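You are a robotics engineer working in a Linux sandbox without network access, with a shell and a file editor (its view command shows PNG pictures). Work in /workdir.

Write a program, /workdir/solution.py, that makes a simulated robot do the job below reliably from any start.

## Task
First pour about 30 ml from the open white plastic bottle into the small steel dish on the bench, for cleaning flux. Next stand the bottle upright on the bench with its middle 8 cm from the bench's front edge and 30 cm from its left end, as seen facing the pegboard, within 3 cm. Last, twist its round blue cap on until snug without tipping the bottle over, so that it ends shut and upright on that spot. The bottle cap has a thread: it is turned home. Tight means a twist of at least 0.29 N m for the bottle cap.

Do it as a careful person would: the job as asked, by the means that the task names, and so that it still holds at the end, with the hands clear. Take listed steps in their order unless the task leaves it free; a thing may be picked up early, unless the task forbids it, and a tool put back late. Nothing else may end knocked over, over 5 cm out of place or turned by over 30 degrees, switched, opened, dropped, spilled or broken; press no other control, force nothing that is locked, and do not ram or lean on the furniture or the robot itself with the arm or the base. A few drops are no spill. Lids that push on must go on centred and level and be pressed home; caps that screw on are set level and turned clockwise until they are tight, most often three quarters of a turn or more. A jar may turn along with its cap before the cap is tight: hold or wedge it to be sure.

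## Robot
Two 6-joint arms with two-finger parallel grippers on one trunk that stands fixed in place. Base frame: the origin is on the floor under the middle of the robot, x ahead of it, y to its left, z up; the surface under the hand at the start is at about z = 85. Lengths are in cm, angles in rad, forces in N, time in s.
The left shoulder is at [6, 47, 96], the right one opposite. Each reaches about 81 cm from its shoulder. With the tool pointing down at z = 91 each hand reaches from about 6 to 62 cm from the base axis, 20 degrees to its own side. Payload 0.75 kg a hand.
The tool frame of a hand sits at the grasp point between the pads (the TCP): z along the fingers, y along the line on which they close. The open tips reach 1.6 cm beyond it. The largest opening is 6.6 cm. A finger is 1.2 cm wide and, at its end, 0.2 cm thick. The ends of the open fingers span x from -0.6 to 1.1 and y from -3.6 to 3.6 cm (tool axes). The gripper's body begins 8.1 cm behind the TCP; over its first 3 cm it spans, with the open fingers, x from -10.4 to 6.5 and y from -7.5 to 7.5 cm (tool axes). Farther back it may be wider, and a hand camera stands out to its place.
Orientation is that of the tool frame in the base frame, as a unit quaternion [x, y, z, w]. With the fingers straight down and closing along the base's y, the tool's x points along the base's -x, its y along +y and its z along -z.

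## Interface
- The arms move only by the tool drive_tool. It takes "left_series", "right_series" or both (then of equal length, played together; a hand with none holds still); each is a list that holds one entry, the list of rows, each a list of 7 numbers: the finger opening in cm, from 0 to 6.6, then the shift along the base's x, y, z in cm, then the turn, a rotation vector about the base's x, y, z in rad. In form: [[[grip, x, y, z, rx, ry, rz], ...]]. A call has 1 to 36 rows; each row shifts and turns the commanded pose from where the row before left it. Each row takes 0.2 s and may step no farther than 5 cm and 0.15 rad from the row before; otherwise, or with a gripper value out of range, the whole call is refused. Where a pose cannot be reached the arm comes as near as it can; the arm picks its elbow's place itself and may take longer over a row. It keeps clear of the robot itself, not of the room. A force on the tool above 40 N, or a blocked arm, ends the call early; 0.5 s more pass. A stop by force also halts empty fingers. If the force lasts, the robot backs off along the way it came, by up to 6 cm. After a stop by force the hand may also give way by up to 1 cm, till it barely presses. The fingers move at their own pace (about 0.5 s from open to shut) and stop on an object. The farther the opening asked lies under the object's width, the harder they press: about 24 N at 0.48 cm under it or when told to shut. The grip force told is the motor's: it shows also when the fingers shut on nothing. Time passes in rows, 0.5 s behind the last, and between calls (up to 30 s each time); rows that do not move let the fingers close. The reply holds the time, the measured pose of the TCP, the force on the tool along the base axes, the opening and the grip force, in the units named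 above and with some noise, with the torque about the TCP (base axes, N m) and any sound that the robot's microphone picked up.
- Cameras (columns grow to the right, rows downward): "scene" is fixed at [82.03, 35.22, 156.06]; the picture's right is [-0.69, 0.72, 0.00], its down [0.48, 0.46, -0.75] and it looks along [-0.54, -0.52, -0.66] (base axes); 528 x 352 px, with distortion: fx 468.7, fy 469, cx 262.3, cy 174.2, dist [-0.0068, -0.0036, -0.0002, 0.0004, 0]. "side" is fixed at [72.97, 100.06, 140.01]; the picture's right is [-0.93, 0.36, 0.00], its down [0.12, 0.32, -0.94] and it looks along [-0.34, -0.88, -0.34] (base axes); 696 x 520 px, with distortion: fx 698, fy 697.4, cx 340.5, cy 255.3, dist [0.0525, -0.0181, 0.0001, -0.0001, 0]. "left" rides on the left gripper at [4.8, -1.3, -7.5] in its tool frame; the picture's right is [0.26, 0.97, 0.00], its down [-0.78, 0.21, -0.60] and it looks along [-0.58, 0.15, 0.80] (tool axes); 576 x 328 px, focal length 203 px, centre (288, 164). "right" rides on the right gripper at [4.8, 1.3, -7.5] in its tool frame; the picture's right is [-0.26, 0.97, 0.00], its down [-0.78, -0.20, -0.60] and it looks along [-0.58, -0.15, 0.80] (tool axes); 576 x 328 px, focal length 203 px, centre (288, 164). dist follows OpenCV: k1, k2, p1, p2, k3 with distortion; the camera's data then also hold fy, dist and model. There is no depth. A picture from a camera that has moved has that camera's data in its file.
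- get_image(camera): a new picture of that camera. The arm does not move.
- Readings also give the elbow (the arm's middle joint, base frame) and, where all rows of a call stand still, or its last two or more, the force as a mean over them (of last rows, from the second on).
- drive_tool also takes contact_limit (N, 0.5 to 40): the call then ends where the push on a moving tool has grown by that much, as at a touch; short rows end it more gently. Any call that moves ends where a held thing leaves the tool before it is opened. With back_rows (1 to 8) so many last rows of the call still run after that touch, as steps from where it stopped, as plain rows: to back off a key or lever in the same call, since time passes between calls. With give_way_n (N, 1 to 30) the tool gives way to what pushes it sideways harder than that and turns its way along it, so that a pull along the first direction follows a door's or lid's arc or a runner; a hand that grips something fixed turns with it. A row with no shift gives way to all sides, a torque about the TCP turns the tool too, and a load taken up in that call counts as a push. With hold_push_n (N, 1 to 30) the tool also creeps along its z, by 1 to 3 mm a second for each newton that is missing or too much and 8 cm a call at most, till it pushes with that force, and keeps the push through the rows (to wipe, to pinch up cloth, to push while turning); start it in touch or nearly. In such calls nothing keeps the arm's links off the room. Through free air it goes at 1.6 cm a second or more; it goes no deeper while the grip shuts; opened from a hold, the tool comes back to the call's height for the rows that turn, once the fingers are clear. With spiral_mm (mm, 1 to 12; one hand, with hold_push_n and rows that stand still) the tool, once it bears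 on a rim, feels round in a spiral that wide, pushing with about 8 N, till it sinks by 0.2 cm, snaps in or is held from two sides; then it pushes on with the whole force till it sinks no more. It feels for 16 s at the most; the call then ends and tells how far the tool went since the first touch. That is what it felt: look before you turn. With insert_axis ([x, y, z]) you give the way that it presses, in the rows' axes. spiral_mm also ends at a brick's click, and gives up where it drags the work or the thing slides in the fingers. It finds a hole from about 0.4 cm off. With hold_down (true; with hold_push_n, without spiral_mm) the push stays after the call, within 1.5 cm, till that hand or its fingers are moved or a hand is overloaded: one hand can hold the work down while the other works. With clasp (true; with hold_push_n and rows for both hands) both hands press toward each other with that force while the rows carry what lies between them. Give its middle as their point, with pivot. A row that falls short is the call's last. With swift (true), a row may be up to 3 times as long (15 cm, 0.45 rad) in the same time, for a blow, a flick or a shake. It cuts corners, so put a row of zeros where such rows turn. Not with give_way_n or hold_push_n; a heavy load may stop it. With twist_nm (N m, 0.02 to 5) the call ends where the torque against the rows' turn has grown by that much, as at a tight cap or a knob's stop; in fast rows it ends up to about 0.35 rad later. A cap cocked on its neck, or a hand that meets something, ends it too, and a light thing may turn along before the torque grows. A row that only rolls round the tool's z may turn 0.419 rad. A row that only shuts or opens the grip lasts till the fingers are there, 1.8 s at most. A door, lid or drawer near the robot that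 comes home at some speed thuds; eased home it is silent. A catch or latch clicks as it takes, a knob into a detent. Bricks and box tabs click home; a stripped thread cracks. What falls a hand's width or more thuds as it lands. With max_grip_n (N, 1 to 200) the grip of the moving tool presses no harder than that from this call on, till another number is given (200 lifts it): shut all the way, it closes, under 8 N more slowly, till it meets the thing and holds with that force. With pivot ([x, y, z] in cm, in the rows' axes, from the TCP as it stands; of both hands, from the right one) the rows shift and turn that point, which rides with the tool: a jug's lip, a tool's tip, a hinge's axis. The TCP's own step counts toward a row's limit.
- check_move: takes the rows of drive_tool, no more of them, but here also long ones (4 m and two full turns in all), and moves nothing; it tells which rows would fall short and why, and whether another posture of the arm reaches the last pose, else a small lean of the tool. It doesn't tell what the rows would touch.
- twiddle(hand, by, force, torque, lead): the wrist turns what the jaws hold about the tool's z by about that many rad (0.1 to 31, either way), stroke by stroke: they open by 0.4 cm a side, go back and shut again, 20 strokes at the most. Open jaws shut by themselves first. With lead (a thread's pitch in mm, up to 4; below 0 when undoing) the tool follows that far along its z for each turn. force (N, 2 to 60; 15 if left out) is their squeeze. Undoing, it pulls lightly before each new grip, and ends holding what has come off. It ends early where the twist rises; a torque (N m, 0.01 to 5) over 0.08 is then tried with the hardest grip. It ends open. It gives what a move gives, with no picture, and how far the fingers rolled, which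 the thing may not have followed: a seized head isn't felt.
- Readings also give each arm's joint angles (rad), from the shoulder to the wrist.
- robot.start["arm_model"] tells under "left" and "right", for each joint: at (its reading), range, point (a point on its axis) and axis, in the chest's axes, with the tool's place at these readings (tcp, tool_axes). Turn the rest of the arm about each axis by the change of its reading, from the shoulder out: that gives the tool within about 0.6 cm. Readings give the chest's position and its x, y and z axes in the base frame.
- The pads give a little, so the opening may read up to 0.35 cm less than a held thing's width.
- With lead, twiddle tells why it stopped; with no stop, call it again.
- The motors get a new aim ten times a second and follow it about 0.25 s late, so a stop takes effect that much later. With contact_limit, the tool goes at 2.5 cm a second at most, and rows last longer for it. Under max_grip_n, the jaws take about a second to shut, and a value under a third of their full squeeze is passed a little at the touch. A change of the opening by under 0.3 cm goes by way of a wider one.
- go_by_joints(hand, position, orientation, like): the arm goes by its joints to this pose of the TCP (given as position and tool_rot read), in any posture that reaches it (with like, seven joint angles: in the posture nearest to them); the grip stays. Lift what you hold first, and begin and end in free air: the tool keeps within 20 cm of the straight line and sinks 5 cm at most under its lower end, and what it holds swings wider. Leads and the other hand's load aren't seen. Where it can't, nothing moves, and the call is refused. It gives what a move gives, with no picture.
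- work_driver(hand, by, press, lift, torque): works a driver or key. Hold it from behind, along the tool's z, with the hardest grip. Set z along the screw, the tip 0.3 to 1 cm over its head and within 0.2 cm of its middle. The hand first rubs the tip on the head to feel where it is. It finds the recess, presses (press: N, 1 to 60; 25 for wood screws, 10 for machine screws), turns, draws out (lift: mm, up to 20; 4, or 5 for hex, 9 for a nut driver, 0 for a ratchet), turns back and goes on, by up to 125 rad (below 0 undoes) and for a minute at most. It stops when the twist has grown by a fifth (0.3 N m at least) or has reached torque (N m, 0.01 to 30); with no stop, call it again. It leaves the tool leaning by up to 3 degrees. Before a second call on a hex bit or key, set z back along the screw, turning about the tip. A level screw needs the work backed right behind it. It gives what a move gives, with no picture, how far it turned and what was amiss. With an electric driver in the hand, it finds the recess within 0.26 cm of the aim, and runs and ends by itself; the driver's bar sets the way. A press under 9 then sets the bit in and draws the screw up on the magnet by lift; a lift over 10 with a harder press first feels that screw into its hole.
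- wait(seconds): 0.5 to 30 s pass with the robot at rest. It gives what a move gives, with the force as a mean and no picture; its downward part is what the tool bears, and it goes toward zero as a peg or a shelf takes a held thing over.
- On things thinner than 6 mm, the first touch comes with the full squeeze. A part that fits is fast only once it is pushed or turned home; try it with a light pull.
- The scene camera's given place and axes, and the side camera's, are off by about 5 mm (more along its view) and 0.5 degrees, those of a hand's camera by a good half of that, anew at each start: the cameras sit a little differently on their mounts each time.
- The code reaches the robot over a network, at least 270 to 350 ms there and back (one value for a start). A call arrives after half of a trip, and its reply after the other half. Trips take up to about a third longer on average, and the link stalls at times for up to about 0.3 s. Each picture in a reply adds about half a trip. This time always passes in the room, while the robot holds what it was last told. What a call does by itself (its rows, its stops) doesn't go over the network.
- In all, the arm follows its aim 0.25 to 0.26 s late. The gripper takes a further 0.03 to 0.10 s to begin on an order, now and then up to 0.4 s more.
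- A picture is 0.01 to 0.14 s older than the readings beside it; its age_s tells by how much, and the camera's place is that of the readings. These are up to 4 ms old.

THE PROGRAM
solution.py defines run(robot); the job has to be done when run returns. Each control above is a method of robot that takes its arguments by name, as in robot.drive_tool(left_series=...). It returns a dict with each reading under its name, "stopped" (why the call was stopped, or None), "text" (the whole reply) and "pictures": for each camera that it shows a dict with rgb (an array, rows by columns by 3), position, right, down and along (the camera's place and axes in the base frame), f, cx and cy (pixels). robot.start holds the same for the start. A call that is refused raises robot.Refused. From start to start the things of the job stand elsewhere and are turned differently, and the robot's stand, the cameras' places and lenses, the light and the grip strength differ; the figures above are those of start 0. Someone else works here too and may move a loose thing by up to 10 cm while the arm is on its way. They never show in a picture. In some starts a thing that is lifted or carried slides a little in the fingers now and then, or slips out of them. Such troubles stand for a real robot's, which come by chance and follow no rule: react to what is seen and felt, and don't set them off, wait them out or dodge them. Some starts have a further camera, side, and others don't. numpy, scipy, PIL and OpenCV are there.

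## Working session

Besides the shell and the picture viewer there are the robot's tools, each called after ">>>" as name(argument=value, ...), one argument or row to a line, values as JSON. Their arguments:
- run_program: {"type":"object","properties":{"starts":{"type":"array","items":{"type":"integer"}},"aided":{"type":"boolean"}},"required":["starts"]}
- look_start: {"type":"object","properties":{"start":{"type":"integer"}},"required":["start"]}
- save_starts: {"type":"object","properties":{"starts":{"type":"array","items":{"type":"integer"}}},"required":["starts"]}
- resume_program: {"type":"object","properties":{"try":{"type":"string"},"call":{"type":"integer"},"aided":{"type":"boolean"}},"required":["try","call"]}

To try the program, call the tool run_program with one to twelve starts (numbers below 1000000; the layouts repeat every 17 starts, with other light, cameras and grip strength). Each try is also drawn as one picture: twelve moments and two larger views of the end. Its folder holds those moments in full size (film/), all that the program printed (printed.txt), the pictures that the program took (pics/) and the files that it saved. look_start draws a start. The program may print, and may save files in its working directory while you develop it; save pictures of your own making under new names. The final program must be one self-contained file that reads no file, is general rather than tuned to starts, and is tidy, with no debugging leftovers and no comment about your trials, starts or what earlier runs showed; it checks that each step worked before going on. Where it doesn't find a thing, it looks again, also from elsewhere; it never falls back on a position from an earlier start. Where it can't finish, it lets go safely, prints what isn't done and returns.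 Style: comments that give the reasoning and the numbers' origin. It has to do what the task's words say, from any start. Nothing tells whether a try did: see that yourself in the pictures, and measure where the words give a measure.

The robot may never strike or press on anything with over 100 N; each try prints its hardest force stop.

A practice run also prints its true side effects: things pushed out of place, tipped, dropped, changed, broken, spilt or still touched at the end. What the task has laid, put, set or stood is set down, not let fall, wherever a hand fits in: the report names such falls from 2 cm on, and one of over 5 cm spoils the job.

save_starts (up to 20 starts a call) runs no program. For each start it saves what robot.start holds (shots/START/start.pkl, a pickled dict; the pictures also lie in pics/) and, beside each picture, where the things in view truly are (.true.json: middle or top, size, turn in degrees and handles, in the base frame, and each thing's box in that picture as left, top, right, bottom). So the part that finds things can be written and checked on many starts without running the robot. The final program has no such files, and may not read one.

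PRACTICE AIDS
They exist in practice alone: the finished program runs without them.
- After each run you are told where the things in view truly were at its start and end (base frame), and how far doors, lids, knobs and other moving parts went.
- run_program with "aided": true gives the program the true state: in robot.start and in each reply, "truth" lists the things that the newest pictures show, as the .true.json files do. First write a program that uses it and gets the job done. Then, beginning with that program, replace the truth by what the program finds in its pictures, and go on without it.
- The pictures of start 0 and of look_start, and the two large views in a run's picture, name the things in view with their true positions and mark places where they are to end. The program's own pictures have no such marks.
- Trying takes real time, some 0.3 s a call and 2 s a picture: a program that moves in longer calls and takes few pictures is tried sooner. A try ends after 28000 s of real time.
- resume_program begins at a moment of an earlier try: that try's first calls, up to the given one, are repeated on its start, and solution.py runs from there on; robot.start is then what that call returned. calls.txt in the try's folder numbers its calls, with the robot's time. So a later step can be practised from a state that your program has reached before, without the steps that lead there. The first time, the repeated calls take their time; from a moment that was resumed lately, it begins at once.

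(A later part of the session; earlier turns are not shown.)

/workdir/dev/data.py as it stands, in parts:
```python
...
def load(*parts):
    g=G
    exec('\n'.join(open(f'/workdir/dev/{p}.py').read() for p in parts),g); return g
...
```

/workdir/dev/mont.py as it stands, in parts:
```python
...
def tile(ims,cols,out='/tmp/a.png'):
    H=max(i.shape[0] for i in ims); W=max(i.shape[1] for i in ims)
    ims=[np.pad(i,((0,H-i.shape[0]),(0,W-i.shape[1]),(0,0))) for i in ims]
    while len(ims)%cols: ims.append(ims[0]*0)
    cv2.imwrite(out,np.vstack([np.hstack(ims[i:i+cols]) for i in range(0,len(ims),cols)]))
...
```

```bash
cd /workdir && cat dev/b_arm.py
```

```text
# ---------------------------------------------------------------- arms

JOINTS = [0, 1, 3, 4, 5, 6]        # the readings list a seventh joint that never moves
# Dry friction leaves each joint a dead band (rad, full width; measured by slow sweeps to and fro).
DEAD_BAND = np.array([0.006, 0.042, 0.013, 0.006, 0.012, 0.006])
# A step back by this much more frees each joint for sure, though its dead band varies.
BACK_OFF = np.array([0.006, 0.015, 0.014, 0.008, 0.010, 0.008])
# Joint ranges, less a margin. The wrist's bend stays above 0.25 rad: a straight wrist is
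# singular, and the arm stalls there.
JOINT_LOW = np.array([-2.9, -1.7, 0.32, -2.85, 0.25, -2.9])
JOINT_HIGH = np.array([2.9, 1.15, 2.9, 2.85, 2.12, 2.9])
BENT = np.array([0, 0.4, 1.4, 0, 0, 0])    # a posture with both links pointing forward, to solve from
OPEN = 6.6
# Balls that fill the hand's given spans: x, y beyond the pad, z and radius for each finger and its
# rail, then x, y, z and radius for the motor, the camera's mount and the wrist.
FINGER = np.array([[0.3, 0.1, 0.9, 0.8], [0.3, 0.7, -2, 1.6], [0, 1.5, -6, 2.4], [-0.5, 1.7, -10, 2.5]])
PALM = np.array([[2.5, 0, -11, 4], [-3, 0, -12, 3.5], [-7.4, 0, -11, 3], [0, 0, -17, 4]])


def gap(balls, others):
    """The least distance between two sets of balls."""
    return np.min(np.linalg.norm(balls[:, None, :3] - others[:, :3], axis=-1) - balls[:, 3:] - others[:, 3])


class Arm:
    """One arm: its kinematics, and moves that make up for the joints' dead bands."""

    def __init__(self, rig, side):
        self.rig, self.side = rig, side
        start = rig.robot.start
        model = start["arm_model"][side]
        chest = np.array(start["chest position"])
        self.at = np.array(model["at"])[JOINTS]
        self.points = np.array(model["point"])[JOINTS] + chest
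        self.axes = np.array([unit(a) for a in np.array(model["axis"])[JOINTS]])
        self.tcp = np.array(model["tcp"]) + chest
        self.tool = Rotation.from_matrix(np.array(model["tool_axes"]).T).as_matrix()
        self.shoulder = self.points[1]
        self.bent = self.chain(BENT)
        self.lead = np.zeros(6)    # how far each joint's aim lies ahead of it, within its dead band
        self.grip = OPEN
        self.lean = np.eye(3)      # how the tool truly leans against its reading
        # The tool's axes as commanded. Only a turn about this very z leaves the other joints still.
        # The arms start aimed straight down, and sag a little from that.
        self.told = aim(0, np.pi / 2)
        if np.linalg.norm(turn_of(self.pose[1] @ self.told.T)) > 0.06:
            self.told = self.pose[1]
        self.camera = (start["pictures"][side]["position"] - self.pose[0]) @ self.pose[1]
        self.mount = np.zeros(3)   # how far the camera truly sits from that given place (tool axes)
        self.shape = self.held = self.width = None      # what the hand holds, its pose in tool axes, its width

    def reading(self, name):
        return np.array(self.rig.last[f"{self.side}_{name}"])

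    @property
    def joints(self):
        return self.reading("joint angles")[JOINTS]

    @property
    def pose(self):
        return self.reading("position"), self.lean @ Rotation.from_quat(self.reading("tool_rot")).as_matrix()

    @property
    def opening(self):
        return float(self.reading("opening"))

    @property
    def carried(self):
        place, rot = self.pose
        return Seen(place + rot @ self.held.foot, rot @ self.held.axis, self.held.match)

    def carrying(self, foot, axis, rot):
        """The pose, turned about like `rot`, that brings the held thing to this foot and axis."""
        rot = turn_between(rot @ self.held.axis, axis) @ rot
        return foot - rot @ self.held.foot, rot

    def down(self, place, roll=0.0):
        """Tool axes that point down at `place` with the last joint at `roll`."""
        return aim(self.azimuth_to(place) - roll, np.pi / 2)

    def level(self, up):
        """Take a direction that this hand's camera has seen to be truly upright for the vertical."""
        self.lean = turn_between(up, UP) @ self.lean

    def azimuth_to(self, point):
        return np.arctan2(point[1] - self.shoulder[1], point[0] - self.shoulder[0])

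    def chain(self, q):
        """TCP, tool axes, and each joint's point and axis at the joint angles q."""
        rot, shift, points, axes = np.eye(3), np.zeros(3), [], []
        for point, axis, angle in zip(self.points, self.axes, q - self.at):
            points.append(rot @ point + shift)
            axes.append(rot @ axis)
            step = turn(axis * angle)
            shift = shift + rot @ (point - step @ point)
            rot = rot @ step
        return rot @ self.tcp + shift, rot @ self.tool, points, axes

    def solve(self, place, rot):
        """Joint angles for a tool pose (elbow up, wrist bent forward), or None if out of reach."""
        tcp0, rot0, points, axes = self.bent
        rot = self.lean.T @ rot
        upper, fore = points[2] - points[1], points[4] - points[2]
        a, b = np.linalg.norm(upper), np.linalg.norm(fore)
        wrist = place - rot @ rot0.T @ (tcp0 - points[4]) - self.shoulder
        reach = np.linalg.norm(wrist)
        if not 10 < reach < a + b:
            return None

        def rise(v):
            return np.arctan2(v[2], np.hypot(v[0], v[1]))

        q = np.zeros(6)
        q[0] = axes[0][2] * (np.arctan2(wrist[1], wrist[0]) - np.arctan2(fore[1], fore[0]))
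        q[1] = rise(upper) - rise(wrist) - np.arccos((a * a + reach ** 2 - b * b) / (2 * a * reach))
        q[2] = rise(fore) - rise(wrist) + np.arccos((b * b + reach ** 2 - a * a) / (2 * b * reach)) - q[1]
        q += BENT
        rest = rot0 @ self.chain(q)[1].T @ rot @ rot0.T
        basis = np.column_stack([axes[3], axes[4], np.cross(axes[3], axes[4])])
        q[3:] = Rotation.from_matrix(basis.T @ rest @ basis).as_euler("XYX")
        return q if np.all((q > JOINT_LOW) & (q < JOINT_HIGH)) else None

    def body(self, place, rot, opening=OPEN):
        """Balls round hand and forearm at a pose."""
        joints = self.solve(place, rot)
        points = self.chain(self.joints if joints is None else joints)[2]
        finger = FINGER + [0, opening / 2, 0, 0]
        hand = np.vstack([finger, finger * [1, -1, 1, 1], PALM])
        hand[:, :3] = place + hand[:, :3] @ rot.T
        return np.vstack([hand, np.column_stack([np.linspace(points[4], points[2], 6), np.full(6, 4.0)])])

    def ease(self, poses):
        """How far (rad) the joints stay from their limits at all these poses; negative if one is out of reach."""
        joints = [self.solve(*pose) for pose in poses]
        if any(q is None for q in joints):
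            return -np.inf
        return min(np.min(joints - JOINT_LOW), np.min(JOINT_HIGH - joints))

    def drive(self, rows, **options):
        """Play rows of [x, y, z, rx, ry, rz]. Tells whether a stop that the options ask for came."""
        rows = [[float(self.grip)] + [float(v) for v in row] for row in rows]
        for first in range(0, len(rows), 36):
            some = rows[first:first + 36]
            stopped = self.rig.call("drive_tool", **{self.side + "_series": [some]}, **options)["stopped"]
            for row in some:
                self.told = turn(row[4:]) @ self.told
            if stopped:            # after a stop the robot aims at where the tool is
                self.told, self.lead = self.lean.T @ self.pose[1], np.zeros(6)
            if self.held and self.opening < self.width - 0.8:
                self.held = None
                raise Trouble(f"the {self.shape.name} left the {self.side} hand")
            if stopped and not options:
                raise Trouble(f"the {self.side} arm was {stopped}")
            if stopped:
                return True
        return False

    def follow(self, path):
        """Follow joint angles, one set a row. A joint that turns back is first led across its dead band."""
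        half = DEAD_BAND / 2
        lead = self.lead
        poses = [self.chain(path[0] + lead)[:2]]
        for before, after in zip(path, path[1:]):
            # Tenfold, so that a move of 4 mrad, a little over the joints' scatter, crosses the widest band.
            lead = np.clip(lead + 10 * (after - before), -half, half)
            poses.append(self.chain(after + lead)[:2])
        rows = []
        for (p0, r0), (p1, r1) in zip(poses, poses[1:]):
            row = np.r_[p1 - p0, turn_of(r1 @ r0.T)]
            parts = int(max(np.linalg.norm(row[:3]) / 4.8, np.linalg.norm(row[3:]) / 0.145)) + 1
            rows += [row / parts] * parts
        self.lead = lead
        self.drive(rows)

    def rest(self):
        """Take the lead off the joints. Left on, it makes them creep by some mm in ten seconds."""
        (p0, r0), (p1, r1) = self.chain(self.here + self.lead)[:2], self.chain(self.here)[:2]
        self.lead = np.zeros(6)
        self.drive([np.r_[p1 - p0, turn_of(r1 @ r0.T)]])

    def reach(self, place, rot):
        joints = self.solve(place, rot)
        if joints is None:
            raise Trouble(f"the {self.side} arm cannot reach {np.round(place, 1)}")
        return joints

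    @property
    def here(self):
        """The present joint angles; solved from the pose where that works, as it is read more finely."""
        joints = self.solve(*self.pose)
        return self.joints if joints is None or abs(joints - self.joints).max() > 0.1 else joints

    def line(self, place, rot, step=2.5, step_turn=0.08):
        """Move straight, by at most `step` cm and `step_turn` rad a row."""
        p0, r0 = self.pose
        spin = turn_of(rot @ r0.T)
        rows = 1.5 * max(np.linalg.norm(place - p0) / step, np.linalg.norm(spin) / step_turn)
        path = [self.reach(p0 + (place - p0) * t, turn(spin * t) @ r0) for t in eased(int(rows) + 1)[1:]]
        self.follow([self.here] + path)

    def swing(self, place, rot, step=3.5, step_turn=0.12):
        """Move through free air by the joints, which keeps the wrist from its straight posture."""
        q0, q1 = self.here, self.reach(place, rot)
        poses = [self.chain(q0 + (q1 - q0) * t) for t in np.linspace(0, 1, 11)]
        rows = 15 * max(max(np.linalg.norm(b[0] - a[0]) / step, np.linalg.norm(turn_of(b[1] @ a[1].T)) / step_turn)
                        for a, b in zip(poses, poses[1:]))
        self.follow([q0 + (q1 - q0) * t for t in eased(int(rows) + 1)])

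    def settle(self, place, rot, within=0.1):
        """Come to a pose exactly. Each joint backs off and comes again from the same side, that of a
        descent: then friction leaves the same rest each time, and the next try takes it up."""
        goal = self.reach(place, rot)
        away = np.where(self.reach(place + UP, rot) - goal > -0.002, BACK_OFF, -BACK_OFF)
        if np.linalg.norm(place - self.pose[0]) > 1:
            self.line(place + 0.5 * UP, rot, step=1.5)
        for _ in range(5):
            self.follow([self.here] + [goal + away * share for share in (1, 1, 1, 0.5, 0.2, 0)])
            off = (place - self.pose[0]) * [1, 1, 0.5]      # height matters least
            self.rig.note('   settle', self.side, place - self.pose[0], turn_of(rot @ self.pose[1].T) / DEG)  # DEV
            if np.linalg.norm(off) < within and np.linalg.norm(turn_of(rot @ self.pose[1].T)) < DEG:
                break

    def roll(self, angle, step=0.25, **options):
        """Turn the tool about its z: clockwise from above when it points down."""
        rows = int(abs(angle) / step) + 1
        self.lead[5] = np.sign(angle) * DEAD_BAND[5] / 2
        return self.drive([np.r_[0, 0, 0, self.told[:, 2] * angle / rows]] * rows, **options)

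    def rise(self, height, step=2.5):
        place, rot = self.pose
        self.line(place + UP * height, rot, step)

    def jaws(self, opening):
        self.grip, self.held = opening, None
        self.drive([np.zeros(6)] * 2)

    def take(self, shape, seen):
        """Shut the jaws on a thing that was seen between them."""
        self.jaws(0)
        # The pads give by up to 0.35 cm.
        if not -0.6 < self.opening - 2 * shape.radius < 0.3:
            raise Trouble(f"the {self.side} hand missed the {shape.name}")
        place, rot = self.pose
        # The jaws bring it to their middle.
        middle = (seen.foot - place) @ rot * [1, 0, 1]
        self.shape, self.held, self.width = shape, Seen(middle, seen.axis @ rot, seen.match), self.opening

    def check_hold(self, **doubt):
        """See how the held thing sits now, since it may have slid in the fingers. Gives the view."""
        view, (foot, axis, _), (place, rot) = self.view(), self.carried, self.pose
        seen = self.shape.fit(view, foot, axis, **doubt)
        if seen.match < 0.9 * self.held.match:
            turned = [turn(rot[:, 1] * angle * DEG) for angle in (-20, -10, 0, 10, 20)]
            others = [self.shape.fit(view, place + r @ (foot - place) - UP * drop, r @ axis)
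                      for r in turned for drop in (0, 0.7, 1.4)]
            other = max(others, key=lambda other: other.match)
            seen = other if other.match > 1.15 * seen.match else seen
        self.rig.note('  hold', self.side, (seen.foot - place) @ rot, seen.axis @ rot, seen.match, self.rig.tell(self.shape))  # DEV
        if seen.match < self.shape.sure:
            raise Trouble(f"the {self.shape.name} cannot be made out in the {self.side} hand")
        self.held = Seen((seen.foot - place) @ rot, seen.axis @ rot, seen.match)
        return view

    def view(self):
        place, rot = self.pose
        view = View(self.rig.picture(self.side), (place, rot, self.opening))
        view.eye = place + self.lean @ (view.eye - place) + rot @ self.mount
        view.axes = view.axes @ self.lean.T
        return view

    def calibrate(self, sightings):
        """Find the tool's true lean and the camera's true place from looks at one point.

        A sighting is the tool's pose and the point in its axes. The point stays where it is,
        so looks from two heights show the lean, and looks at two rolls the camera's place.
        """
        rows, targets = [np.diag([0, 0, 0, 1 / (5 * DEG), 1 / (5 * DEG), 1 / 0.4, 1 / 0.4])], [np.zeros(7)]
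        for place, rot, local in sightings:
            offset, sight = rot @ local, rot @ (local - self.camera)
            distance, along = np.linalg.norm(sight), np.outer(unit(sight), unit(sight))
            # The direction is good to a pixel, the distance only to a few per cent.
            weight = (np.eye(3) - along) / (0.005 * distance) + along / (0.002 * distance ** 2)
            rows.append(weight @ np.column_stack([np.eye(3), np.cross(offset, np.eye(3)[:2]).T, -rot[:, :2]]))
            targets.append(weight @ (place + offset))
        point, lean, mount = np.split(np.linalg.lstsq(np.vstack(rows), np.concatenate(targets), rcond=None)[0], [3, 5])
        self.rig.note('  calibrate', point, lean / DEG, mount, (np.vstack(rows) @ np.r_[point, lean, mount] - np.concatenate(targets))[7:])  # DEV
        self.lean, self.mount = turn(np.r_[lean, 0]) @ self.lean, self.mount + np.r_[mount, 0]
        return point
```

```bash
cd /workdir && cat dev/f_job.py dev/z_dev.py dev/data.py
```

```text
# ---------------------------------------------------------------- the job

# Pairs of places from which the left and the right hand's cameras overlook the bench.
LOOKOUTS = [([24, 20, 113], [25, -20, 113]), ([30, 6, 113], [30, -32, 113]), ([28, 34, 113], [32, -4, 113])]
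WORKPLACE = (np.array([38.0, 0.0]), 36)    # middle and radius of what both hands reach
# The left hand's two holds on the bottle, as pitch and height. The first keeps the hand above the
# dish. The second is flatter, so that the right hand can turn over the neck.
CARRY, STEADY = (28 * DEG, 6.5), (14 * DEG, 5.8)
ML_PER_RAD = 360           # near level, what the bottle gives for more tilt
WOUND_BACK = -2.6          # the right wrist's roll at the start of a stroke; it turns up to 2.9


def apart(a, b):
    return np.hypot(a[0] - b[0], a[1] - b[1])


class Job:
    def __init__(self, robot):
        self.robot, self.last = robot, robot.start
        self.left, self.right = Arm(self, "left"), Arm(self, "right")
        self.fixed = [name for name in ("scene", "side") if name in robot.start["pictures"]]
        self.places = {}           # where each thing was last seen standing
        self.poured = 0.0
        self.spot = None
        self.cap_on = False
        self.calibrated = False

    def call(self, name, **arguments):
        self.last = getattr(self.robot, name)(**arguments)
        return self.last

    def picture(self, camera):
        return self.robot.get_image(camera=camera)["pictures"][camera]

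    # ------------------------------------------------------------ room to move

    def other(self, arm):
        return self.right if arm is self.left else self.left

    def in_the_way(self, arm, but=None):
        """Balls round the other arm and round the things that stand on the bench."""
        other = self.other(arm)
        balls = [other.body(*other.pose)] + [shape.balls(foot) for shape, foot in self.places.items() if shape is not but]
        if other.held:
            balls.append(other.shape.balls(*other.carried[:2]))
        return np.vstack(balls)

    def park(self, arm):
        """Take an empty hand, or the one with the cap, up and to its own side."""
        if arm.pose[0][2] < 101:
            place, rot = arm.pose
            back = unit((arm.shoulder - place) * [1, 1, 0])
            arm.swing(place + 4 * back + UP * (105 - place[2]), aim(arm.azimuth_to(place), 75 * DEG)
                      if rot[2, 2] > -0.95 else rot)
        place = np.array([23, 30 * np.sign(arm.shoulder[1]), 111])
        if np.linalg.norm(arm.pose[0] - place) > 3:
            arm.swing(place, arm.down(place))

    # ------------------------------------------------------------ finding things

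    def look_round(self, lookouts):
        """Move the empty hands to a pair of lookouts; gives the views of all cameras that are free."""
        views = []
        for arm, place in zip((self.left, self.right), np.array(lookouts, float)):
            rot = aim(-0.2 * np.sign(arm.shoulder[1]), 92 * DEG)
            if not arm.held and gap(arm.body(place, rot), self.in_the_way(arm)) > 5:
                if arm.pose[0][2] < 105:
                    self.park(arm)
                arm.swing(place, rot)
                views.append(arm.view())
        return [View(self.picture(name)) for name in self.fixed] + views

    def candidates(self, shape, views):
        """Where a thing may stand, those places first on which several views agree."""
        finds = [[find for find in shape.search(view, *WORKPLACE) if find.match > 0.6 * shape.sure] for view in views]
        ranked = []
        for find in sum(finds, []):        # the fixed cameras come first, and give the better place
            if all(apart(find.foot, foot) > 5 for _, foot in ranked):
                votes = [max([0] + [other.match for other in some if apart(other.foot, find.foot) < 5]) for some in finds]
                ranked.append((np.linalg.norm(votes), np.r_[find.foot[:2], BENCH_Z]))
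        ranked.sort(key=lambda entry: -entry[0])
        self.note(' candidates', shape.name, *[np.r_[foot[:2], votes] for votes, foot in ranked[:3]], self.tell(shape))  # DEV
        return [foot for votes, foot in ranked[:3] if votes > shape.sure]

    def survey(self):
        for lookouts in LOOKOUTS:
            missing = [shape for shape in (BOTTLE, DISH, CAP) if shape not in self.places]
            if missing:
                views = self.look_round(lookouts)
                for shape in missing:
                    self.places.update({shape: foot for foot in self.candidates(shape, views)[:1]})

    def guesses(self, shape):
        if shape in self.places:
            yield self.places.pop(shape)
        for lookouts in LOOKOUTS:
            yield from self.candidates(shape, self.look_round(lookouts))

    def locate(self, shape, look):
        """Find a thing close up, as someone may have moved it. `look` brings a camera to a guess."""
        for guess in self.guesses(shape):
            for _ in range(3):
                seen = look(guess)
                self.note(' locate', shape.name, guess, *(seen or ()), self.tell(shape))  # DEV
                if seen is None:
                    break
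                self.places[shape] = np.r_[seen.foot[:2], BENCH_Z]
                if apart(seen.foot, guess) < 4:
                    return seen
                guess = self.places.pop(shape)
        raise Trouble(f"the {shape.name} is not to be found")

    def find_spot(self, foot):
        """The bottle's spot as the left arm reads it, given its reading of where the bottle stands.

        A fixed camera may be off by 3 cm, but it is off alike for the bottle and for the edges.
        """
        def spot_by(view, bottle):
            dish = DISH.find(view, self.places[DISH], 5) if DISH in self.places else None
            feet = [bottle] + ([dish.foot] if dish else [])
            view.screens = [*BOTTLE.balls(bottle, margin=0.8), *(DISH.balls(dish.foot, margin=1.2) if dish else [])]
            if not view.hand:
                view.screens += [ball + [0, 0, 0, 1] for arm in (self.left, self.right) for ball in arm.body(*arm.pose)]
            return spot_in(view, np.array(feet))

        views = [View(self.picture(name)) for name in self.fixed]
        for view in views:
            bottle = BOTTLE.find(view, foot, 4.5)
            spot = spot_by(view, bottle.foot) if bottle else None
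            self.note(' spot', bottle and bottle.foot, bottle and bottle.match, spot, 'arm', foot, self.tell(BOTTLE))  # DEV
            if spot is not None:
                return spot + foot - bottle.foot
        for view in views:
            spot = spot_by(view, foot)
            if spot is not None:
                return np.r_[spot[:2], foot[2]]
        for lookouts in LOOKOUTS:
            for view in self.look_round(lookouts):
                spot = spot_by(view, foot)
                if spot is not None:
                    return np.r_[spot[:2], foot[2]]
        raise Trouble("the bench's edges are not to be found")

    # ------------------------------------------------------------ the bottle

    def way_to_bottle(self, foot, hold):
        """The left hand's poses on its way to the bottle: a look from above, then three ever nearer."""
        pitch, height = hold
        obstacles = self.in_the_way(self.left, but=BOTTLE)

        def way(azimuth):
            ahead = heading(azimuth)
            return [(foot + UP * 18 - ahead * 9, aim(azimuth, 50 * DEG))] + [
                (foot + UP * (height + up) - ahead * back, aim(azimuth, pitch)) for back, up in ((8, 3.5), (4.5, 0.7), (0, 0))]

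        def merit(azimuth):
            poses = way(azimuth)
            ease = self.left.ease(poses + [(poses[-1][0] + UP * 7, poses[-1][1])])
            room = min(gap(self.left.body(*pose), obstacles) for pose in poses)
            return 8 * min(ease, 0.35) + 2 * min(room, 2.5) - abs(azimuth + 20 * DEG)

        azimuth = max(np.arange(-120, 41, 5) * DEG, key=merit)
        if merit(azimuth) == -np.inf:
            raise Trouble("the bottle is out of the left hand's reach")
        return azimuth, way(azimuth)

    def grasp_bottle(self, hold):
        left = self.left

        def look(guess):
            left.swing(*self.way_to_bottle(guess, hold)[1][0])
            return BOTTLE.find(left.view(), guess, 13)

        left.grip = OPEN
        self.park(self.right)
        seen = self.locate(BOTTLE, look)
        azimuth, way = self.way_to_bottle(seen.foot, hold)
        offsets = [(place - seen.foot, rot) for place, rot in way[1:]]
        for stage, (offset, rot) in enumerate(offsets):
            if stage == 0:
                left.swing(seen.foot + offset, rot)
            elif stage == 1:
                left.settle(seen.foot + offset, rot, within=0.15)
            else:
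                left.line(seen.foot + offset, rot, step=1)
            seen = BOTTLE.find(left.view(), seen.foot, 2)
            if seen is None:
                raise Trouble("the bottle is no longer before the left hand")
            self.note(' near', azimuth / DEG, left.pose[0], seen.foot, seen.axis[:2] / DEG, seen.match, self.tell(BOTTLE))  # DEV
            if stage < 2:          # the bottle stands upright, so it shows how the tool truly leans
                place = left.pose[0]
                left.level(seen.axis)
                seen = Seen(place + turn_between(seen.axis, UP) @ (seen.foot - place), UP, seen.match)
        if abs((seen.foot - left.pose[0]) @ rot[:, 1]) > 0.2:      # or one pad would push it over
            left.settle(seen.foot + offset, rot)
        left.take(BOTTLE, seen._replace(axis=UP))
        self.places[BOTTLE], self.floor, self.pitch = seen.foot, seen.foot[2], hold[0]
        left.check_hold(lean=1.5 * DEG)
        # The bottle is now midway between the pads. If it looks otherwise, the camera is off by that.
        off = (left.held.foot + left.held.axis * hold[1])[1] * np.array([0, 1, 0])
        left.mount, left.held = left.mount - off, left.held._replace(foot=left.held.foot - off)

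    def lift_bottle(self):
        """Raise the bottle's foot to 5.5 cm, well over the dish."""
        left = self.left
        left.rise(1.5, step=1)
        left.check_hold()
        left.rise(self.floor + 5.5 - left.carried.foot[2], step=1.5)

    def set_down(self, arm, foot, rot):
        """Stand the held thing on the bench at `foot`, and open the hand."""
        arm.check_hold()
        arm.settle(*arm.carrying(foot + UP * 1.3, UP, rot), within=0.3)
        # Friction hides a light touch from the force reading. The soft arm just stops sinking.
        for count in range(12):
            before = arm.pose[0][2]
            arm.rise(-0.35)
            if count and before - arm.pose[0][2] < 0.12:
                break
        else:
            raise Trouble(f"the {arm.shape.name} does not come to rest on the bench")
        arm.rest()
        stood = arm.carried
        self.note(' down', count, stood.foot, stood.axis[:2] / DEG, self.tell(arm.shape))  # DEV
        arm.jaws(OPEN)
        return stood

    def stand_bottle(self, foot):
        """Carry the bottle to `foot`, stand it there and draw the hand back. Gives where it stands."""
        left = self.left
        azimuth = self.way_to_bottle(foot, CARRY)[0]
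        rot = aim(azimuth, self.pitch)
        left.swing(*left.carrying(foot + UP * 5.5, UP, rot), step=2, step_turn=0.06)
        stood = self.set_down(left, foot, rot)
        seen = BOTTLE.find(left.view(), stood.foot, 2)
        self.places[BOTTLE] = (seen or stood).foot
        self.leave_bottle()
        if seen is None:
            raise Trouble("the bottle does not stand where it was put")
        return seen.foot

    def leave_bottle(self):
        place, rot = self.left.pose
        self.left.line(place - 8 * unit(rot[:, 2] * [1, 1, 0]) + UP * 3.5, rot, step=1.5)
        self.park(self.left)

    # ------------------------------------------------------------ pouring

    def pouring(self, dish, azimuth, tilt, above=0.0):
        """The left hand's pose with the bottle tilted towards `azimuth` and its lip over the dish."""
        ahead = heading(azimuth)
        axis, under = UP * np.cos(tilt) + ahead * np.sin(tilt), ahead * np.cos(tilt) - UP * np.sin(tilt)
        # The lip is 3.2 cm over the rim, which the shoulder then clears by 1.4 cm; while the bottle is
        # steeper, it is as high as keeps the foot 3 cm over the bench. The stream arcs forward a little.
        height = max(6.5, 3 + 12.5 * axis[2] - 1.5 * under[2]) + above
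        lip = dish + UP * height - 0.8 * ahead
        foot = lip - BOTTLE.height * axis - BODY[-1][0] * under
        return self.left.carrying(foot, axis, aim(azimuth, self.pitch + tilt))

    def way_to_pour(self, dish):
        """The direction in which to pour, and the pose from which the right camera watches from the side."""
        left, right = self.left, self.right

        def poses(azimuth):
            return [self.pouring(dish, azimuth, tilt * DEG, above) for tilt, above in ((30, 3), (65, 2.5), (72, 0), (92, 0))]

        def watching(azimuth, pitch, distance):
            # From 39 degrees up, the near rim leaves the far wall's foot free, and the neck its lower half.
            rot = aim(azimuth, pitch)
            return dish + UP * 1.5 - distance * aim(azimuth, 39 * DEG)[:, 2] - rot @ right.camera, rot

        def merit(option):
            azimuth, pitch, distance = option
            pose = watching(*option)
            ease = right.ease([pose])
            room = gap(right.body(*pose), taken) if ease > 0 else 0
            return (20 * min(ease, 0.15) + 3 * min(room, 4) - distance / 3 - 5 * pitch
                    - 2 * abs(azimuth - along - np.pi / 2))

        radial = left.azimuth_to(dish)
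        along = max(radial + np.arange(-60, 61, 5) * DEG, key=lambda a: 5 * min(left.ease(poses(a)), 0.2) - abs(a - radial))
        taken = np.vstack([left.body(*pose) for pose in poses(along)])
        best = max(product(right.azimuth_to(dish) + np.arange(-45, 31, 15) * DEG, np.arange(50, 76, 6) * DEG,
                           (23, 26, 29, 33)), key=merit)
        self.note(' pour plan', radial / DEG, along / DEG, left.ease(poses(along)), best[0] / DEG, best[1] / DEG, best[2], gap(right.body(*watching(*best)), taken))  # DEV
        if left.ease(poses(along)) < 0 or merit(best) == -np.inf:
            raise Trouble("the dish is out of reach")
        return along, watching(*best)

    def watch(self, dish):
        view = self.right.view()
        seen = DISH.fit(view, dish.foot, dish.axis, shift=0.5, lean=2 * DEG)
        if seen.match < 0.8 * DISH.sure or apart(seen.foot, dish.foot) > 1.5:
            raise Trouble("the dish is no longer under the bottle")
        return view, seen

    def pour(self):
        left, right = self.left, self.right
        self.survey()
        self.tag = 'grasp'  # DEV
        self.grasp_bottle(CARRY)
        self.spot = self.find_spot(self.places[BOTTLE])
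< truncated lines 305-306 >
... azimuth = None

        def look(guess):
            nonlocal azimuth
            self.park(right)
            azimuth, watching = self.way_to_pour(guess)
            left.swing(*self.pouring(guess, azimuth, 30 * DEG, 3), step=2, step_turn=0.06)
            right.swing(*watching)
            right.rest()
            return DISH.find(right.view(), guess, 13)

        self.tag = 'dish'  # DEV
        dish = self.locate(DISH, look)
        # The two arms' readings differ by up to 2 cm. So the right camera, which sees both,
        # tells how far the lip truly is from the dish.
        target = np.r_[dish.foot[:2], self.floor]
        for above in (2.5, 1.0):
            left.check_hold()
            left.line(*self.pouring(target, azimuth, 66 * DEG, above), step=1.5, step_turn=0.06)
            left.rest()
            view, dish = self.watch(dish)
            carried = left.carried
            mouth = carried.foot + BOTTLE.height * carried.axis
            shifts = [dish.foot - target + np.array(step) for step in product((-1, 0, 1), repeat=3)]
            seen = max((BOTTLE.pull(view, carried.foot + shift, carried.axis) for shift in shifts), key=lambda s: s.match)
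            seen = BOTTLE.fit(view, seen.foot, seen.axis)
            self.note(' lip', dish.foot, dish.axis[:2] / DEG, dish.match, mouth, seen.foot + BOTTLE.height * seen.axis, seen.match, np.arccos(seen.axis[2]) / DEG, np.arccos(carried.axis[2]) / DEG, self.tell(BOTTLE), self.tell(DISH))  # DEV
            if seen.match < 0.8 * BOTTLE.sure:
                raise Trouble("the bottle cannot be made out over the dish")
            target = mouth + dish.foot - (seen.foot + BOTTLE.height * seen.axis)
        left.check_hold()
        self.tag = 'pour'  # DEV
        self.trickle(dish, target, azimuth)
        left.line(*self.pouring(target, azimuth, 60 * DEG, 1), step=1.5)       # briskly, to cut the stream off
        self.watch(dish)  # DEV
        self.park(right)
        left.line(*self.pouring(target, azimuth, 30 * DEG, 3), step=1.5, step_turn=0.06)

    def trickle(self, dish, target, azimuth):
        """Tilt on by small steps, till the level in the dish shows that it is enough."""
        left, tilt, before = self.left, 72 * DEG, None
        while self.poured < POUR_ML - 2.5:
            if tilt > 89 * DEG:
                raise Trouble("no liquid is seen to rise in the dish")
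            left.line(*self.pouring(target, azimuth, tilt), step=1, step_turn=0.03)
            left.rest()
            self.call("wait", seconds=2)
            wall = far_wall(*self.watch(dish))
            if before is None:
                before = wall
            self.poured = poured(before, wall)
            self.note(' tilt', tilt / DEG, np.arccos(left.carried.axis[2]) / DEG, self.poured, left.pose[0], self.right.pose[0], self.tell(BOTTLE))  # DEV
            tilt += np.clip(0.8 * (POUR_ML - self.poured) / ML_PER_RAD, 0.3 * DEG, 1.3 * DEG)

    # ------------------------------------------------------------ standing it on its spot

    def stand(self):
        self.tag = 'stand'  # DEV
        for _ in range(3):
            if not self.left.held:
                self.grasp_bottle(CARRY)
                self.spot = self.find_spot(self.places[BOTTLE])
                self.lift_bottle()
            foot = self.stand_bottle(np.r_[self.spot[:2], self.floor])
            self.spot = self.find_spot(foot)
            self.note(' stood', foot, self.spot, self.tell(BOTTLE))  # DEV
            if apart(foot, self.spot) < 1.3:
                return
        raise Trouble(f"the bottle stands {apart(foot, self.spot):.1f} cm off its spot")

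    # ------------------------------------------------------------ the cap

    def see_cap(self, foot, within):
        """The cap from close above, standing upright near `foot`."""
        view = self.right.view()
        guesses = [foot + np.array(step) * within for step in product((-0.5, 0, 0.5), (-0.5, 0, 0.5), (0,))]
        seen = max((CAP_TOP.pull(view, guess, UP, reach=0.6) for guess in guesses), key=lambda s: s.match)
        seen = CAP_TOP.fit(view, seen.foot, UP, lean=1.5 * DEG)
        self.note(' cap', self.right.pose[0], seen.foot, seen.axis[:2] / DEG, seen.match, self.tell(CAP))  # DEV
        if seen.match < CAP_TOP.sure:
            raise Trouble("the cap is no longer under the right hand")
        return seen.foot + (seen.axis - UP) * CAP.height

    def grip_cap(self, foot, rot):
        """Come down on the cap, and shut on it with its middle on the axis of the wrist's roll."""
        right = self.right
        # With the TCP 0.3 cm over the cap's top, the tips end 0.3 cm over its foot.
        for above, within in ((2, 0.3), (0.3, 0.1)):
            right.settle(foot + UP * (CAP.height + above), rot, within)
            foot = self.see_cap(foot, 0.6)
        if apart(foot, right.pose[0]) > 0.15:
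            right.settle(foot + UP * (CAP.height + above), rot)
        right.take(CAP_TOP, Seen(foot, UP, 0.7))
        right.check_hold(lean=1.5 * DEG)

    def pick_cap(self):
        right = self.right

        def look(guess):
            right.swing(guess + UP * 20 - 2 * heading(right.azimuth_to(guess)), right.down(guess, -0.8))
            view = right.view()
            seen = CAP.find(view, guess, 13)
            seen = seen and CAP_TOP.fit(view, seen.foot, UP, reach=0.3)
            return seen if seen and seen.match > 0.8 * CAP_TOP.sure else None

        def merit(roll):
            pose = (foot + UP * 1.9, right.down(foot, roll))
            return 3 * min(gap(right.body(*pose, right.grip), obstacles), 2) - roll / 2

        right.grip = 4.8           # a cm to spare on either side
        self.park(self.left)
        seen = self.locate(CAP, look)
        foot = seen.foot + (seen.axis - UP) * CAP.height
        obstacles = self.in_the_way(right, but=CAP)
        roll = max(np.arange(WOUND_BACK, 2.6, 0.2), key=merit)
        sightings = []
        # At 8.5 cm the gripper's body passes over the bottle.
        for next_roll in (roll + (1.7 if roll < 0 else -1.7), roll, None):
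            place, rot = right.pose
            sightings.append((place, rot, (foot + UP * CAP.height - place) @ rot))
            if next_roll is not None:
                if len(sightings) == 1:
                    right.swing(foot + UP * 16, right.down(foot, next_roll), step_turn=0.14)
                right.swing(foot + UP * 8.5, right.down(foot, next_roll), step_turn=0.14)
                foot = self.see_cap(foot, 1.5)
        foot = right.calibrate(sightings) - UP * CAP.height
        self.note(' pick', roll, gap(right.body(foot + UP * 1.9, right.down(foot, roll), 4.8), obstacles))  # DEV
        self.grip_cap(foot, right.down(foot, roll))
        self.places[CAP] = foot
        right.rise(2, step=1)
        right.check_hold(lean=1.5 * DEG)
        right.rise(16)

    def seat_cap(self):
        """Bring the cap over the neck by sight, and let it sink onto the thread."""
        right = self.right
        mouth = self.left.carried.foot + UP * BOTTLE.height
        rot = right.down(mouth, WOUND_BACK)

        def over(height):
            return right.carrying(mouth + UP * height, UP, rot)

        def see_mouth(within):
            view = right.check_hold(lean=1.5 * DEG)
            view.screens = list(CAP.balls(*right.carried[:2], margin=0.3))
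            seen = NECK.find(view, mouth, within)
            seen = seen and NECK.fit(view, seen.foot + (seen.axis - UP) * 11.5, UP, lean=1.5 * DEG)
            if seen is None:
                raise Trouble("the bottle's neck is not to be seen under the cap")
            self.note(' mouth', seen.foot + seen.axis * BOTTLE.height, seen.axis[:2] / DEG, seen.match, 'cap', right.carried.foot, self.tell(CAP), self.tell(BOTTLE))  # DEV
            return seen.foot + seen.axis * BOTTLE.height

        def depth():
            right.check_hold(lean=1.5 * DEG)
            self.note(' depth', mouth - right.carried.foot, self.tell(CAP), self.tell(BOTTLE))  # DEV
            return mouth[2] - right.carried.foot[2]

        right.swing(*over(8), step_turn=0.14)
        mouth = see_mouth(4)
        for _ in range(4):
            right.settle(*over(2.8), within=0.15)
            mouth = see_mouth(1.5)
            right.settle(*over(0.6), within=0.07)
            # The cap has under a mm of play. On the rim it is 0 deep, on the thread 0.9 cm.
            right.drive([np.zeros(6)] * 12, hold_push_n=3)
            if depth() < 0.55:
                right.drive([np.zeros(6)] * 8, hold_push_n=4, spiral_mm=2)
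            if depth() > 0.55:
                self.cap_on = True
                self.places.pop(CAP, None)
                return
            right.rise(4, step=1)
        raise Trouble("the cap does not go onto the neck")

    def leave_cap(self):
        """Open and rise in one row: the push is still on, and would sink the open hand by a cm."""
        right = self.right
        right.grip, right.held = 4.8, None
        right.drive([np.r_[UP * 1.8, 0, 0, 0], np.zeros(6), np.zeros(6)])
        right.rise(3.5, step=1.5)

    def twist(self):
        return float(self.right.reading("wrist_torque")[2])

    def tighten(self):
        right, turned = self.right, 0.0
        while turned < 4 * np.pi:
            start = right.joints[5]
            if start > 2.2:
                foot = right.carried.foot
                self.leave_cap()
                rot = right.down(foot, WOUND_BACK)
                right.swing(right.pose[0], rot, step_turn=0.14)
                self.grip_cap(foot, rot)
                continue
            # Slowly, since the twist rises by 0.5 N m in 0.1 rad, and then the cap climbs out of the fingers.
            stopped = right.roll(min(2.5 - start, 1.75), step=0.05, hold_push_n=3, twist_nm=0.2)
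            self.note(' roll', stopped, right.joints[5], self.twist(), right.pose[0], right.opening, self.tell(CAP), self.tell(BOTTLE))  # DEV
            if stopped or self.twist() > 0.2:
                for _ in range(10):
                    right.roll(0.025)
                    self.note(' snug', right.joints[5], self.twist(), right.opening, self.tell(CAP))  # DEV
                    if self.twist() > TIGHT_NM + 0.14:
                        return
            turned += right.joints[5] - start
        raise Trouble("the cap does not get tight")

    def close(self):
        left, right = self.left, self.right
        self.tag = 'cap'  # DEV
        self.pick_cap()
        self.tag = 'steady'  # DEV
        self.grasp_bottle(STEADY)
        left.rest()
        self.tag = 'seat'  # DEV
        self.seat_cap()
        self.tighten()
        self.tag = 'end'  # DEV
        self.leave_cap()
        right.view(); left.view()  # DEV
        self.park(right)
        left.jaws(OPEN)
        self.leave_bottle()
        self.note(' end', self.find_spot(self.places[BOTTLE]), self.tell(BOTTLE), self.tell(CAP))  # DEV


def run(robot):
    job = Job(robot)
    job.pour()
    job.stand()
    job.close()


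import pickle, traceback
_Job, _run = Job, run
NAMES = {'bottle': 'alcohol bottle', 'cap': 'bottle cap', 'dish': 'steel dish'}
class Job(_Job):
    def __init__(s, robot):
        s.out = open('notes.txt', 'w'); s.n = 0; s.log = []; s.tag = 'survey'; s.truth = {}; s.calls = 0
        s.keep(robot.start); _Job.__init__(s, robot); Job.me = s
    def keep(s, r):
        s.fresh = {t['name']: t for t in r.get('truth') or []}; s.truth.update(s.fresh)
    def call(s, name, **kw):
        r = _Job.call(s, name, **kw); s.keep(r); s.calls += 1
        s.log.append((name, kw, {k: v for k, v in r.items() if k not in ('pictures', 'truth', 'text')}))
        x = {k: v for k, v in r.items() if k not in s.robot.start and 'allow' not in k and 'mean force' not in k and 'so far' not in k and 'stopped in' not in k and k != 'truth'}
        if r['stopped'] or x: s.note('  !', name, r['stopped'], x)
        return r
    def picture(s, cam):
        r = s.robot.get_image(camera=cam); p = r['pictures'][cam]; s.keep(r); s.calls += 1
        pickle.dump(dict(pic=p, cam=cam, truth=r.get('truth'), lean={A.side: A.lean for A in (s.left, s.right)}, mount={A.side: A.mount for A in (s.left, s.right)},
                         held={A.side: A.held and tuple(A.carried) for A in (s.left, s.right)}, r={k: v for k, v in s.last.items() if k not in ('pictures', 'truth', 'text')}), open(f'p{s.n:03d}_{cam}_{s.tag}.pkl', 'wb')); s.n += 1
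        return p
    def tell(s, shape):
        n = NAMES[shape.name]; t = s.truth.get(n)
        return '<%s%s %s t%s y%s>' % (shape.name[0], '' if n in s.fresh else '?', t.get('centre'), t.get('tilt'), int(t.get('yaw'))) if t else ''
    def note(s, *x):
        print('%.0f c%d p%d' % (s.last['time_s'], s.calls, s.n - 1), *[np.round(v, 2).tolist() if isinstance(v, (np.ndarray, float, np.floating)) else v for v in x], file=s.out, flush=True)
def run(robot):
    try:
        _run(robot)
    except Exception:
        Job.me.note(traceback.format_exc()); print(traceback.format_exc()[-400:])
    pickle.dump(({k: v for k, v in robot.start.items() if k != 'pictures'}, Job.me.log), open('log.pkl', 'wb'))
import pickle,glob,json,numpy as np
def start(s):
    d=pickle.load(open(f'/workdir/shots/{s}/start.pkl','rb')); T={}
    for f in glob.glob(f'/workdir/shots/{s}/pics/*.true.json'):
        for t in json.load(open(f))['things']: T.setdefault(t['name'],t)
    return d,T
G={}
def load(*parts):
    g=G
    exec('\n'.join(open(f'/workdir/dev/{p}.py').read() for p in parts),g); return g
import cv2
from scipy.spatial.transform import Rotation
def hand_of(r,side):
    return (np.array(r[side+'_position']),Rotation.from_quat(r[side+'_tool_rot']).as_matrix(),r[side+'_opening']) if side in('left','right') else None
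def overlay(pic,v,items,box=None,scale=3,pad=14):
    rgb=np.asarray(pic['rgb'])
    if 'dist' in pic: rgb=cv2.undistort(rgb,np.array([[v.focal[0],0,v.centre[0]],[0,v.focal[1],v.centre[1]],[0,0,1]]),np.array(pic['dist'],float))
    P=[]
    for sh,s in items:
        o=G['Outline'](sh.edges,v,s.foot[None],s.axis); P.append(o.pixels[0][o.seen[0]>0])
    P=np.concatenate(P) if P else np.zeros((0,2))
    if box is None:
        box=(0,0,rgb.shape[1],rgb.shape[0]) if not len(P) else (max(0,int(P[:,0].min())-pad),max(0,int(P[:,1].min())-pad),int(P[:,0].max())+pad,int(P[:,1].max())+pad)
    im=rgb[box[1]:box[3],box[0]:box[2],::-1]
    if scale>20: scale=scale/max(im.shape[:2])
    im=cv2.resize(im,None,fx=scale,fy=scale,interpolation=cv2.INTER_CUBIC)
    for p in P:
        q=((p-box[:2]+.5)*scale-.5)*16; cv2.circle(im,(int(q[0]),int(q[1])),14,(0,0,255),-1,cv2.LINE_AA,4)
    return im
def view_of(f,mount=True):
    d=pickle.load(open(f,'rb')); cam=d['cam']; h=hand_of(d['r'],cam); v=G['View'](d['pic'],h)
    if h and 'lean' in d:
        L=d['lean'][cam]; v.hand=(h[0],L@h[1],h[2]); v.eye=h[0]+L@(v.eye-h[0])+mount*(L@h[1]@d['mount'][cam]); v.axes=v.axes@L.T
    return v,d,{t['name']:t for t in d['truth'] or []}
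```

```bash
cd /workdir && sed -n 300,310p dev/f_job.py; ls runs/019_start0 | head -120; cat dev/mont.py; grep -n " tilt\| lip\|pour plan" runs/019_start0/notes.txt | cut -c1-260
```

```text
        left, right = self.left, self.right
        self.survey()
        self.tag = 'grasp'  # DEV
        self.grasp_bottle(CARRY)
        self.spot = self.find_spot(self.places[BOTTLE])
        self.lift_bottle()
        azimuth = None

        def look(guess):
            nonlocal azimuth
            self.park(right)
calls.txt
film
film.png
log.pkl
notes.txt
p000_left_survey.pkl
p001_right_survey.pkl
p002_scene_survey.pkl
p003_side_survey.pkl
p004_left_grasp.pkl
p005_left_grasp.pkl
p006_left_grasp.pkl
p007_left_grasp.pkl
p008_left_grasp.pkl
p009_scene_grasp.pkl
p010_side_grasp.pkl
p011_left_grasp.pkl
p012_right_dish.pkl
p013_left_dish.pkl
p014_right_dish.pkl
p015_left_dish.pkl
p016_right_dish.pkl
p017_left_dish.pkl
p018_right_pour.pkl
p019_right_pour.pkl
p020_right_pour.pkl
p021_right_pour.pkl
p022_right_pour.pkl
p023_right_pour.pkl
p024_right_pour.pkl
p025_right_pour.pkl
p026_right_pour.pkl
p027_right_pour.pkl
p028_right_pour.pkl
p029_right_pour.pkl
p030_right_pour.pkl
p031_right_pour.pkl
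p032_left_stand.pkl
p033_left_stand.pkl
p034_scene_stand.pkl
p035_side_stand.pkl
p036_right_cap.pkl
p037_right_cap.pkl
p038_right_cap.pkl
p039_right_cap.pkl
p040_right_cap.pkl
p041_right_cap.pkl
p042_right_cap.pkl
p043_left_steady.pkl
p044_left_steady.pkl
p045_left_steady.pkl
p046_left_steady.pkl
p047_left_steady.pkl
p048_right_seat.pkl
p049_right_seat.pkl
p050_right_seat.pkl
p051_right_seat.pkl
p052_right_seat.pkl
p053_right_seat.pkl
p054_right_seat.pkl
p055_right_end.pkl
p056_left_end.pkl
p057_scene_end.pkl
p058_side_end.pkl
pics
printed.txt
solution.py
import sys,pickle,cv2,numpy as np,glob,os
def mont(files,cols,scale=1,out='/tmp/a.png',crop=None):
    ims=[]
    for f in files:
        im=pickle.load(open(f,'rb'))['pic']['rgb'][:,:,::-1] if f.endswith('pkl') else cv2.imread(f)
        if crop: im=im[crop[1]:crop[3],crop[0]:crop[2]]
        im=cv2.resize(im,None,fx=scale,fy=scale,interpolation=cv2.INTER_CUBIC if scale>=1 else cv2.INTER_AREA)
        cv2.putText(im,os.path.basename(f)[:-4],(4,14),0,.45,(0,255,255),1); ims.append(im)
    tile(ims,cols,out)
def tile(ims,cols,out='/tmp/a.png'):
    H=max(i.shape[0] for i in ims); W=max(i.shape[1] for i in ims)
    ims=[np.pad(i,((0,H-i.shape[0]),(0,W-i.shape[1]),(0,0))) for i in ims]
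    while len(ims)%cols: ims.append(ims[0]*0)
    cv2.imwrite(out,np.vstack([np.hstack(ims[i:i+cols]) for i in range(0,len(ims),cols)]))
if __name__=='__main__':
    a=sys.argv[1:]; crop=None
    if a[2].startswith('crop='): crop=list(map(int,a[2][5:].split(','))); a.pop(2)
    mont(a[2:],int(a[0]),float(a[1]),crop=crop,out=os.environ.get('OUT','/tmp/a.png'))
14:58 c25 p11  pour plan -49.58 -49.58 0.31 46.88 50.0 26 3.85
17:75 c33 p14  lip [37.74, 11.04, 85.11] [-0.75, -0.66] 0.64 [36.79, 11.98, 97.41] [36.84, 11.33, 97.56] 0.31 64.75 66.76 <b [33.0, 15.7, 94.6] t64 y47> <d [37.6, 10.8, 86.6] t0 y-155>
19:79 c37 p16  lip [37.57, 10.87, 85.24] [-0.29, -0.29] 0.66 [36.93, 12.49, 96.76] [37.21, 12.15, 96.84] 0.32 62.79 65.57 <b [33.2, 16.3, 93.8] t63 y47> <d [37.6, 10.8, 86.6] t0 y-155>
21:86 c42 p18  tilt 72.0 72.26 0.0 [32.46, 16.91, 92.64] [29.59, 1.28, 98.85] <b [32.5, 16.1, 91.9] t69 y46>
22:91 c46 p19  tilt 73.3 73.51 0.0 [32.54, 16.84, 92.7] [29.62, 1.25, 98.86] <b [32.6, 16.1, 92.0] t71 y46>
23:97 c50 p20  tilt 74.6 74.42 0.0 [32.46, 16.83, 92.63] [29.62, 1.25, 98.89] <b [32.6, 16.1, 91.9] t72 y46>
24:102 c54 p21  tilt 75.9 75.85 0.0 [32.57, 16.85, 92.43] [29.62, 1.25, 98.91] <b [32.6, 16.1, 91.7] t73 y45>
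25:108 c58 p22  tilt 77.2 77.24 13.02 [32.4, 16.82, 92.36] [29.6, 1.27, 98.94] <b [32.5, 16.1, 91.6] t74 y45>
26:113 c62 p23  tilt 78.5 78.74 0.0 [32.49, 16.8, 92.15] [29.61, 1.26, 98.96] <b [32.5, 16.1, 91.3] t76 y45>
27:119 c66 p24  tilt 79.8 79.74 0.0 [32.5, 16.84, 92.12] [29.63, 1.25, 98.99] <b [32.5, 16.1, 91.3] t77 y45>
28:124 c70 p25  tilt 81.1 81.11 14.42 [32.52, 16.81, 92.04] [29.63, 1.25, 99.01] <b [32.5, 16.1, 91.2] t78 y45>
29:130 c74 p26  tilt 82.4 82.4 0.0 [32.53, 16.8, 92.25] [29.63, 1.25, 99.03] <b [32.6, 16.1, 91.4] t79 y45>
30:136 c78 p27  tilt 83.7 83.67 13.02 [32.52, 16.79, 92.43] [29.63, 1.25, 99.04] <b [32.5, 16.1, 91.5] t81 y44>
31:141 c82 p28  tilt 85.0 84.78 17.24 [32.49, 16.79, 92.6] [29.61, 1.26, 99.04] <b [32.5, 16.1, 91.7] t82 y44>
32:147 c86 p29  tilt 86.3 86.03 20.09 [32.6, 16.72, 92.71] [29.61, 1.26, 99.05] <b [32.6, 16.1, 91.8] t83 y44>
33:152 c90 p30  tilt 87.56 87.92 40.69 [32.53, 16.78, 92.66] [29.61, 1.26, 99.06] <b [32.5, 16.2, 91.7] t85 y43>
```

```bash
cd /workdir && rm -f /tmp/a.png; python3 dev/mont.py 2 1.2 runs/019_start0/p018_right_pour.pkl runs/019_start0/p027_right_pour.pkl runs/019_start0/p030_right_pour.pkl runs/019_start0/p031_right_pour.pkl
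```

```text
(no output)
```

View /tmp/a.png

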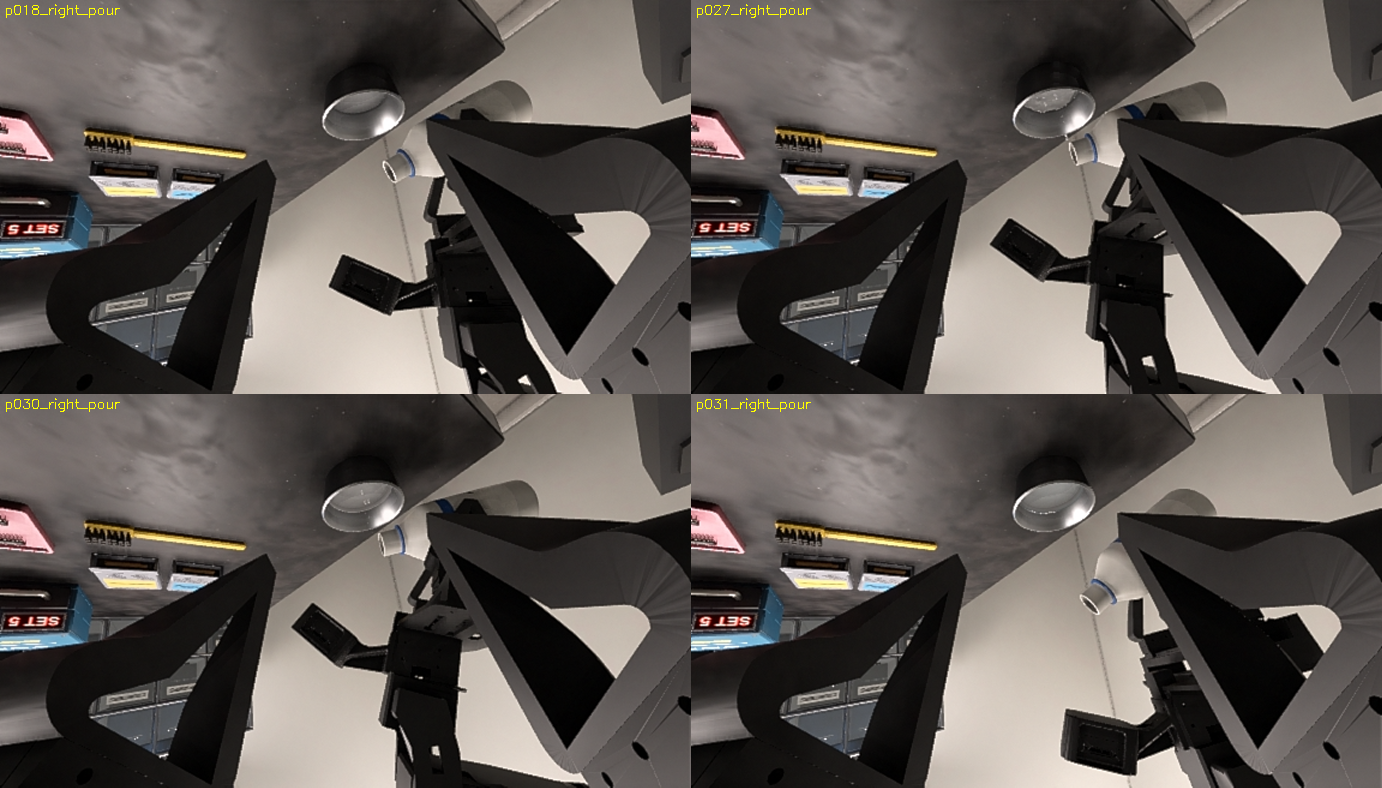

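```bash
cd /workdir && rm -f /tmp/a.png; python3 - <<'E'
import sys; sys.path.insert(0,'dev')
import pickle,cv2,glob,numpy as np
from mont import tile
ims=[]
for k in (18,24,25,26,27,28,29,30,31):
    f=glob.glob(f'runs/019_start0/p{k:03d}*')[0]
    im=pickle.load(open(f,'rb'))['pic']['rgb'][:,:,::-1][45:135,255:350][::-1,::-1]
    im=cv2.resize(im,None,fx=5,fy=5,interpolation=cv2.INTER_CUBIC); cv2.putText(im,str(k),(4,14),0,.5,(0,255,255),1); ims.append(im)
tile(ims,3)
E
```

```text
(no output)
```

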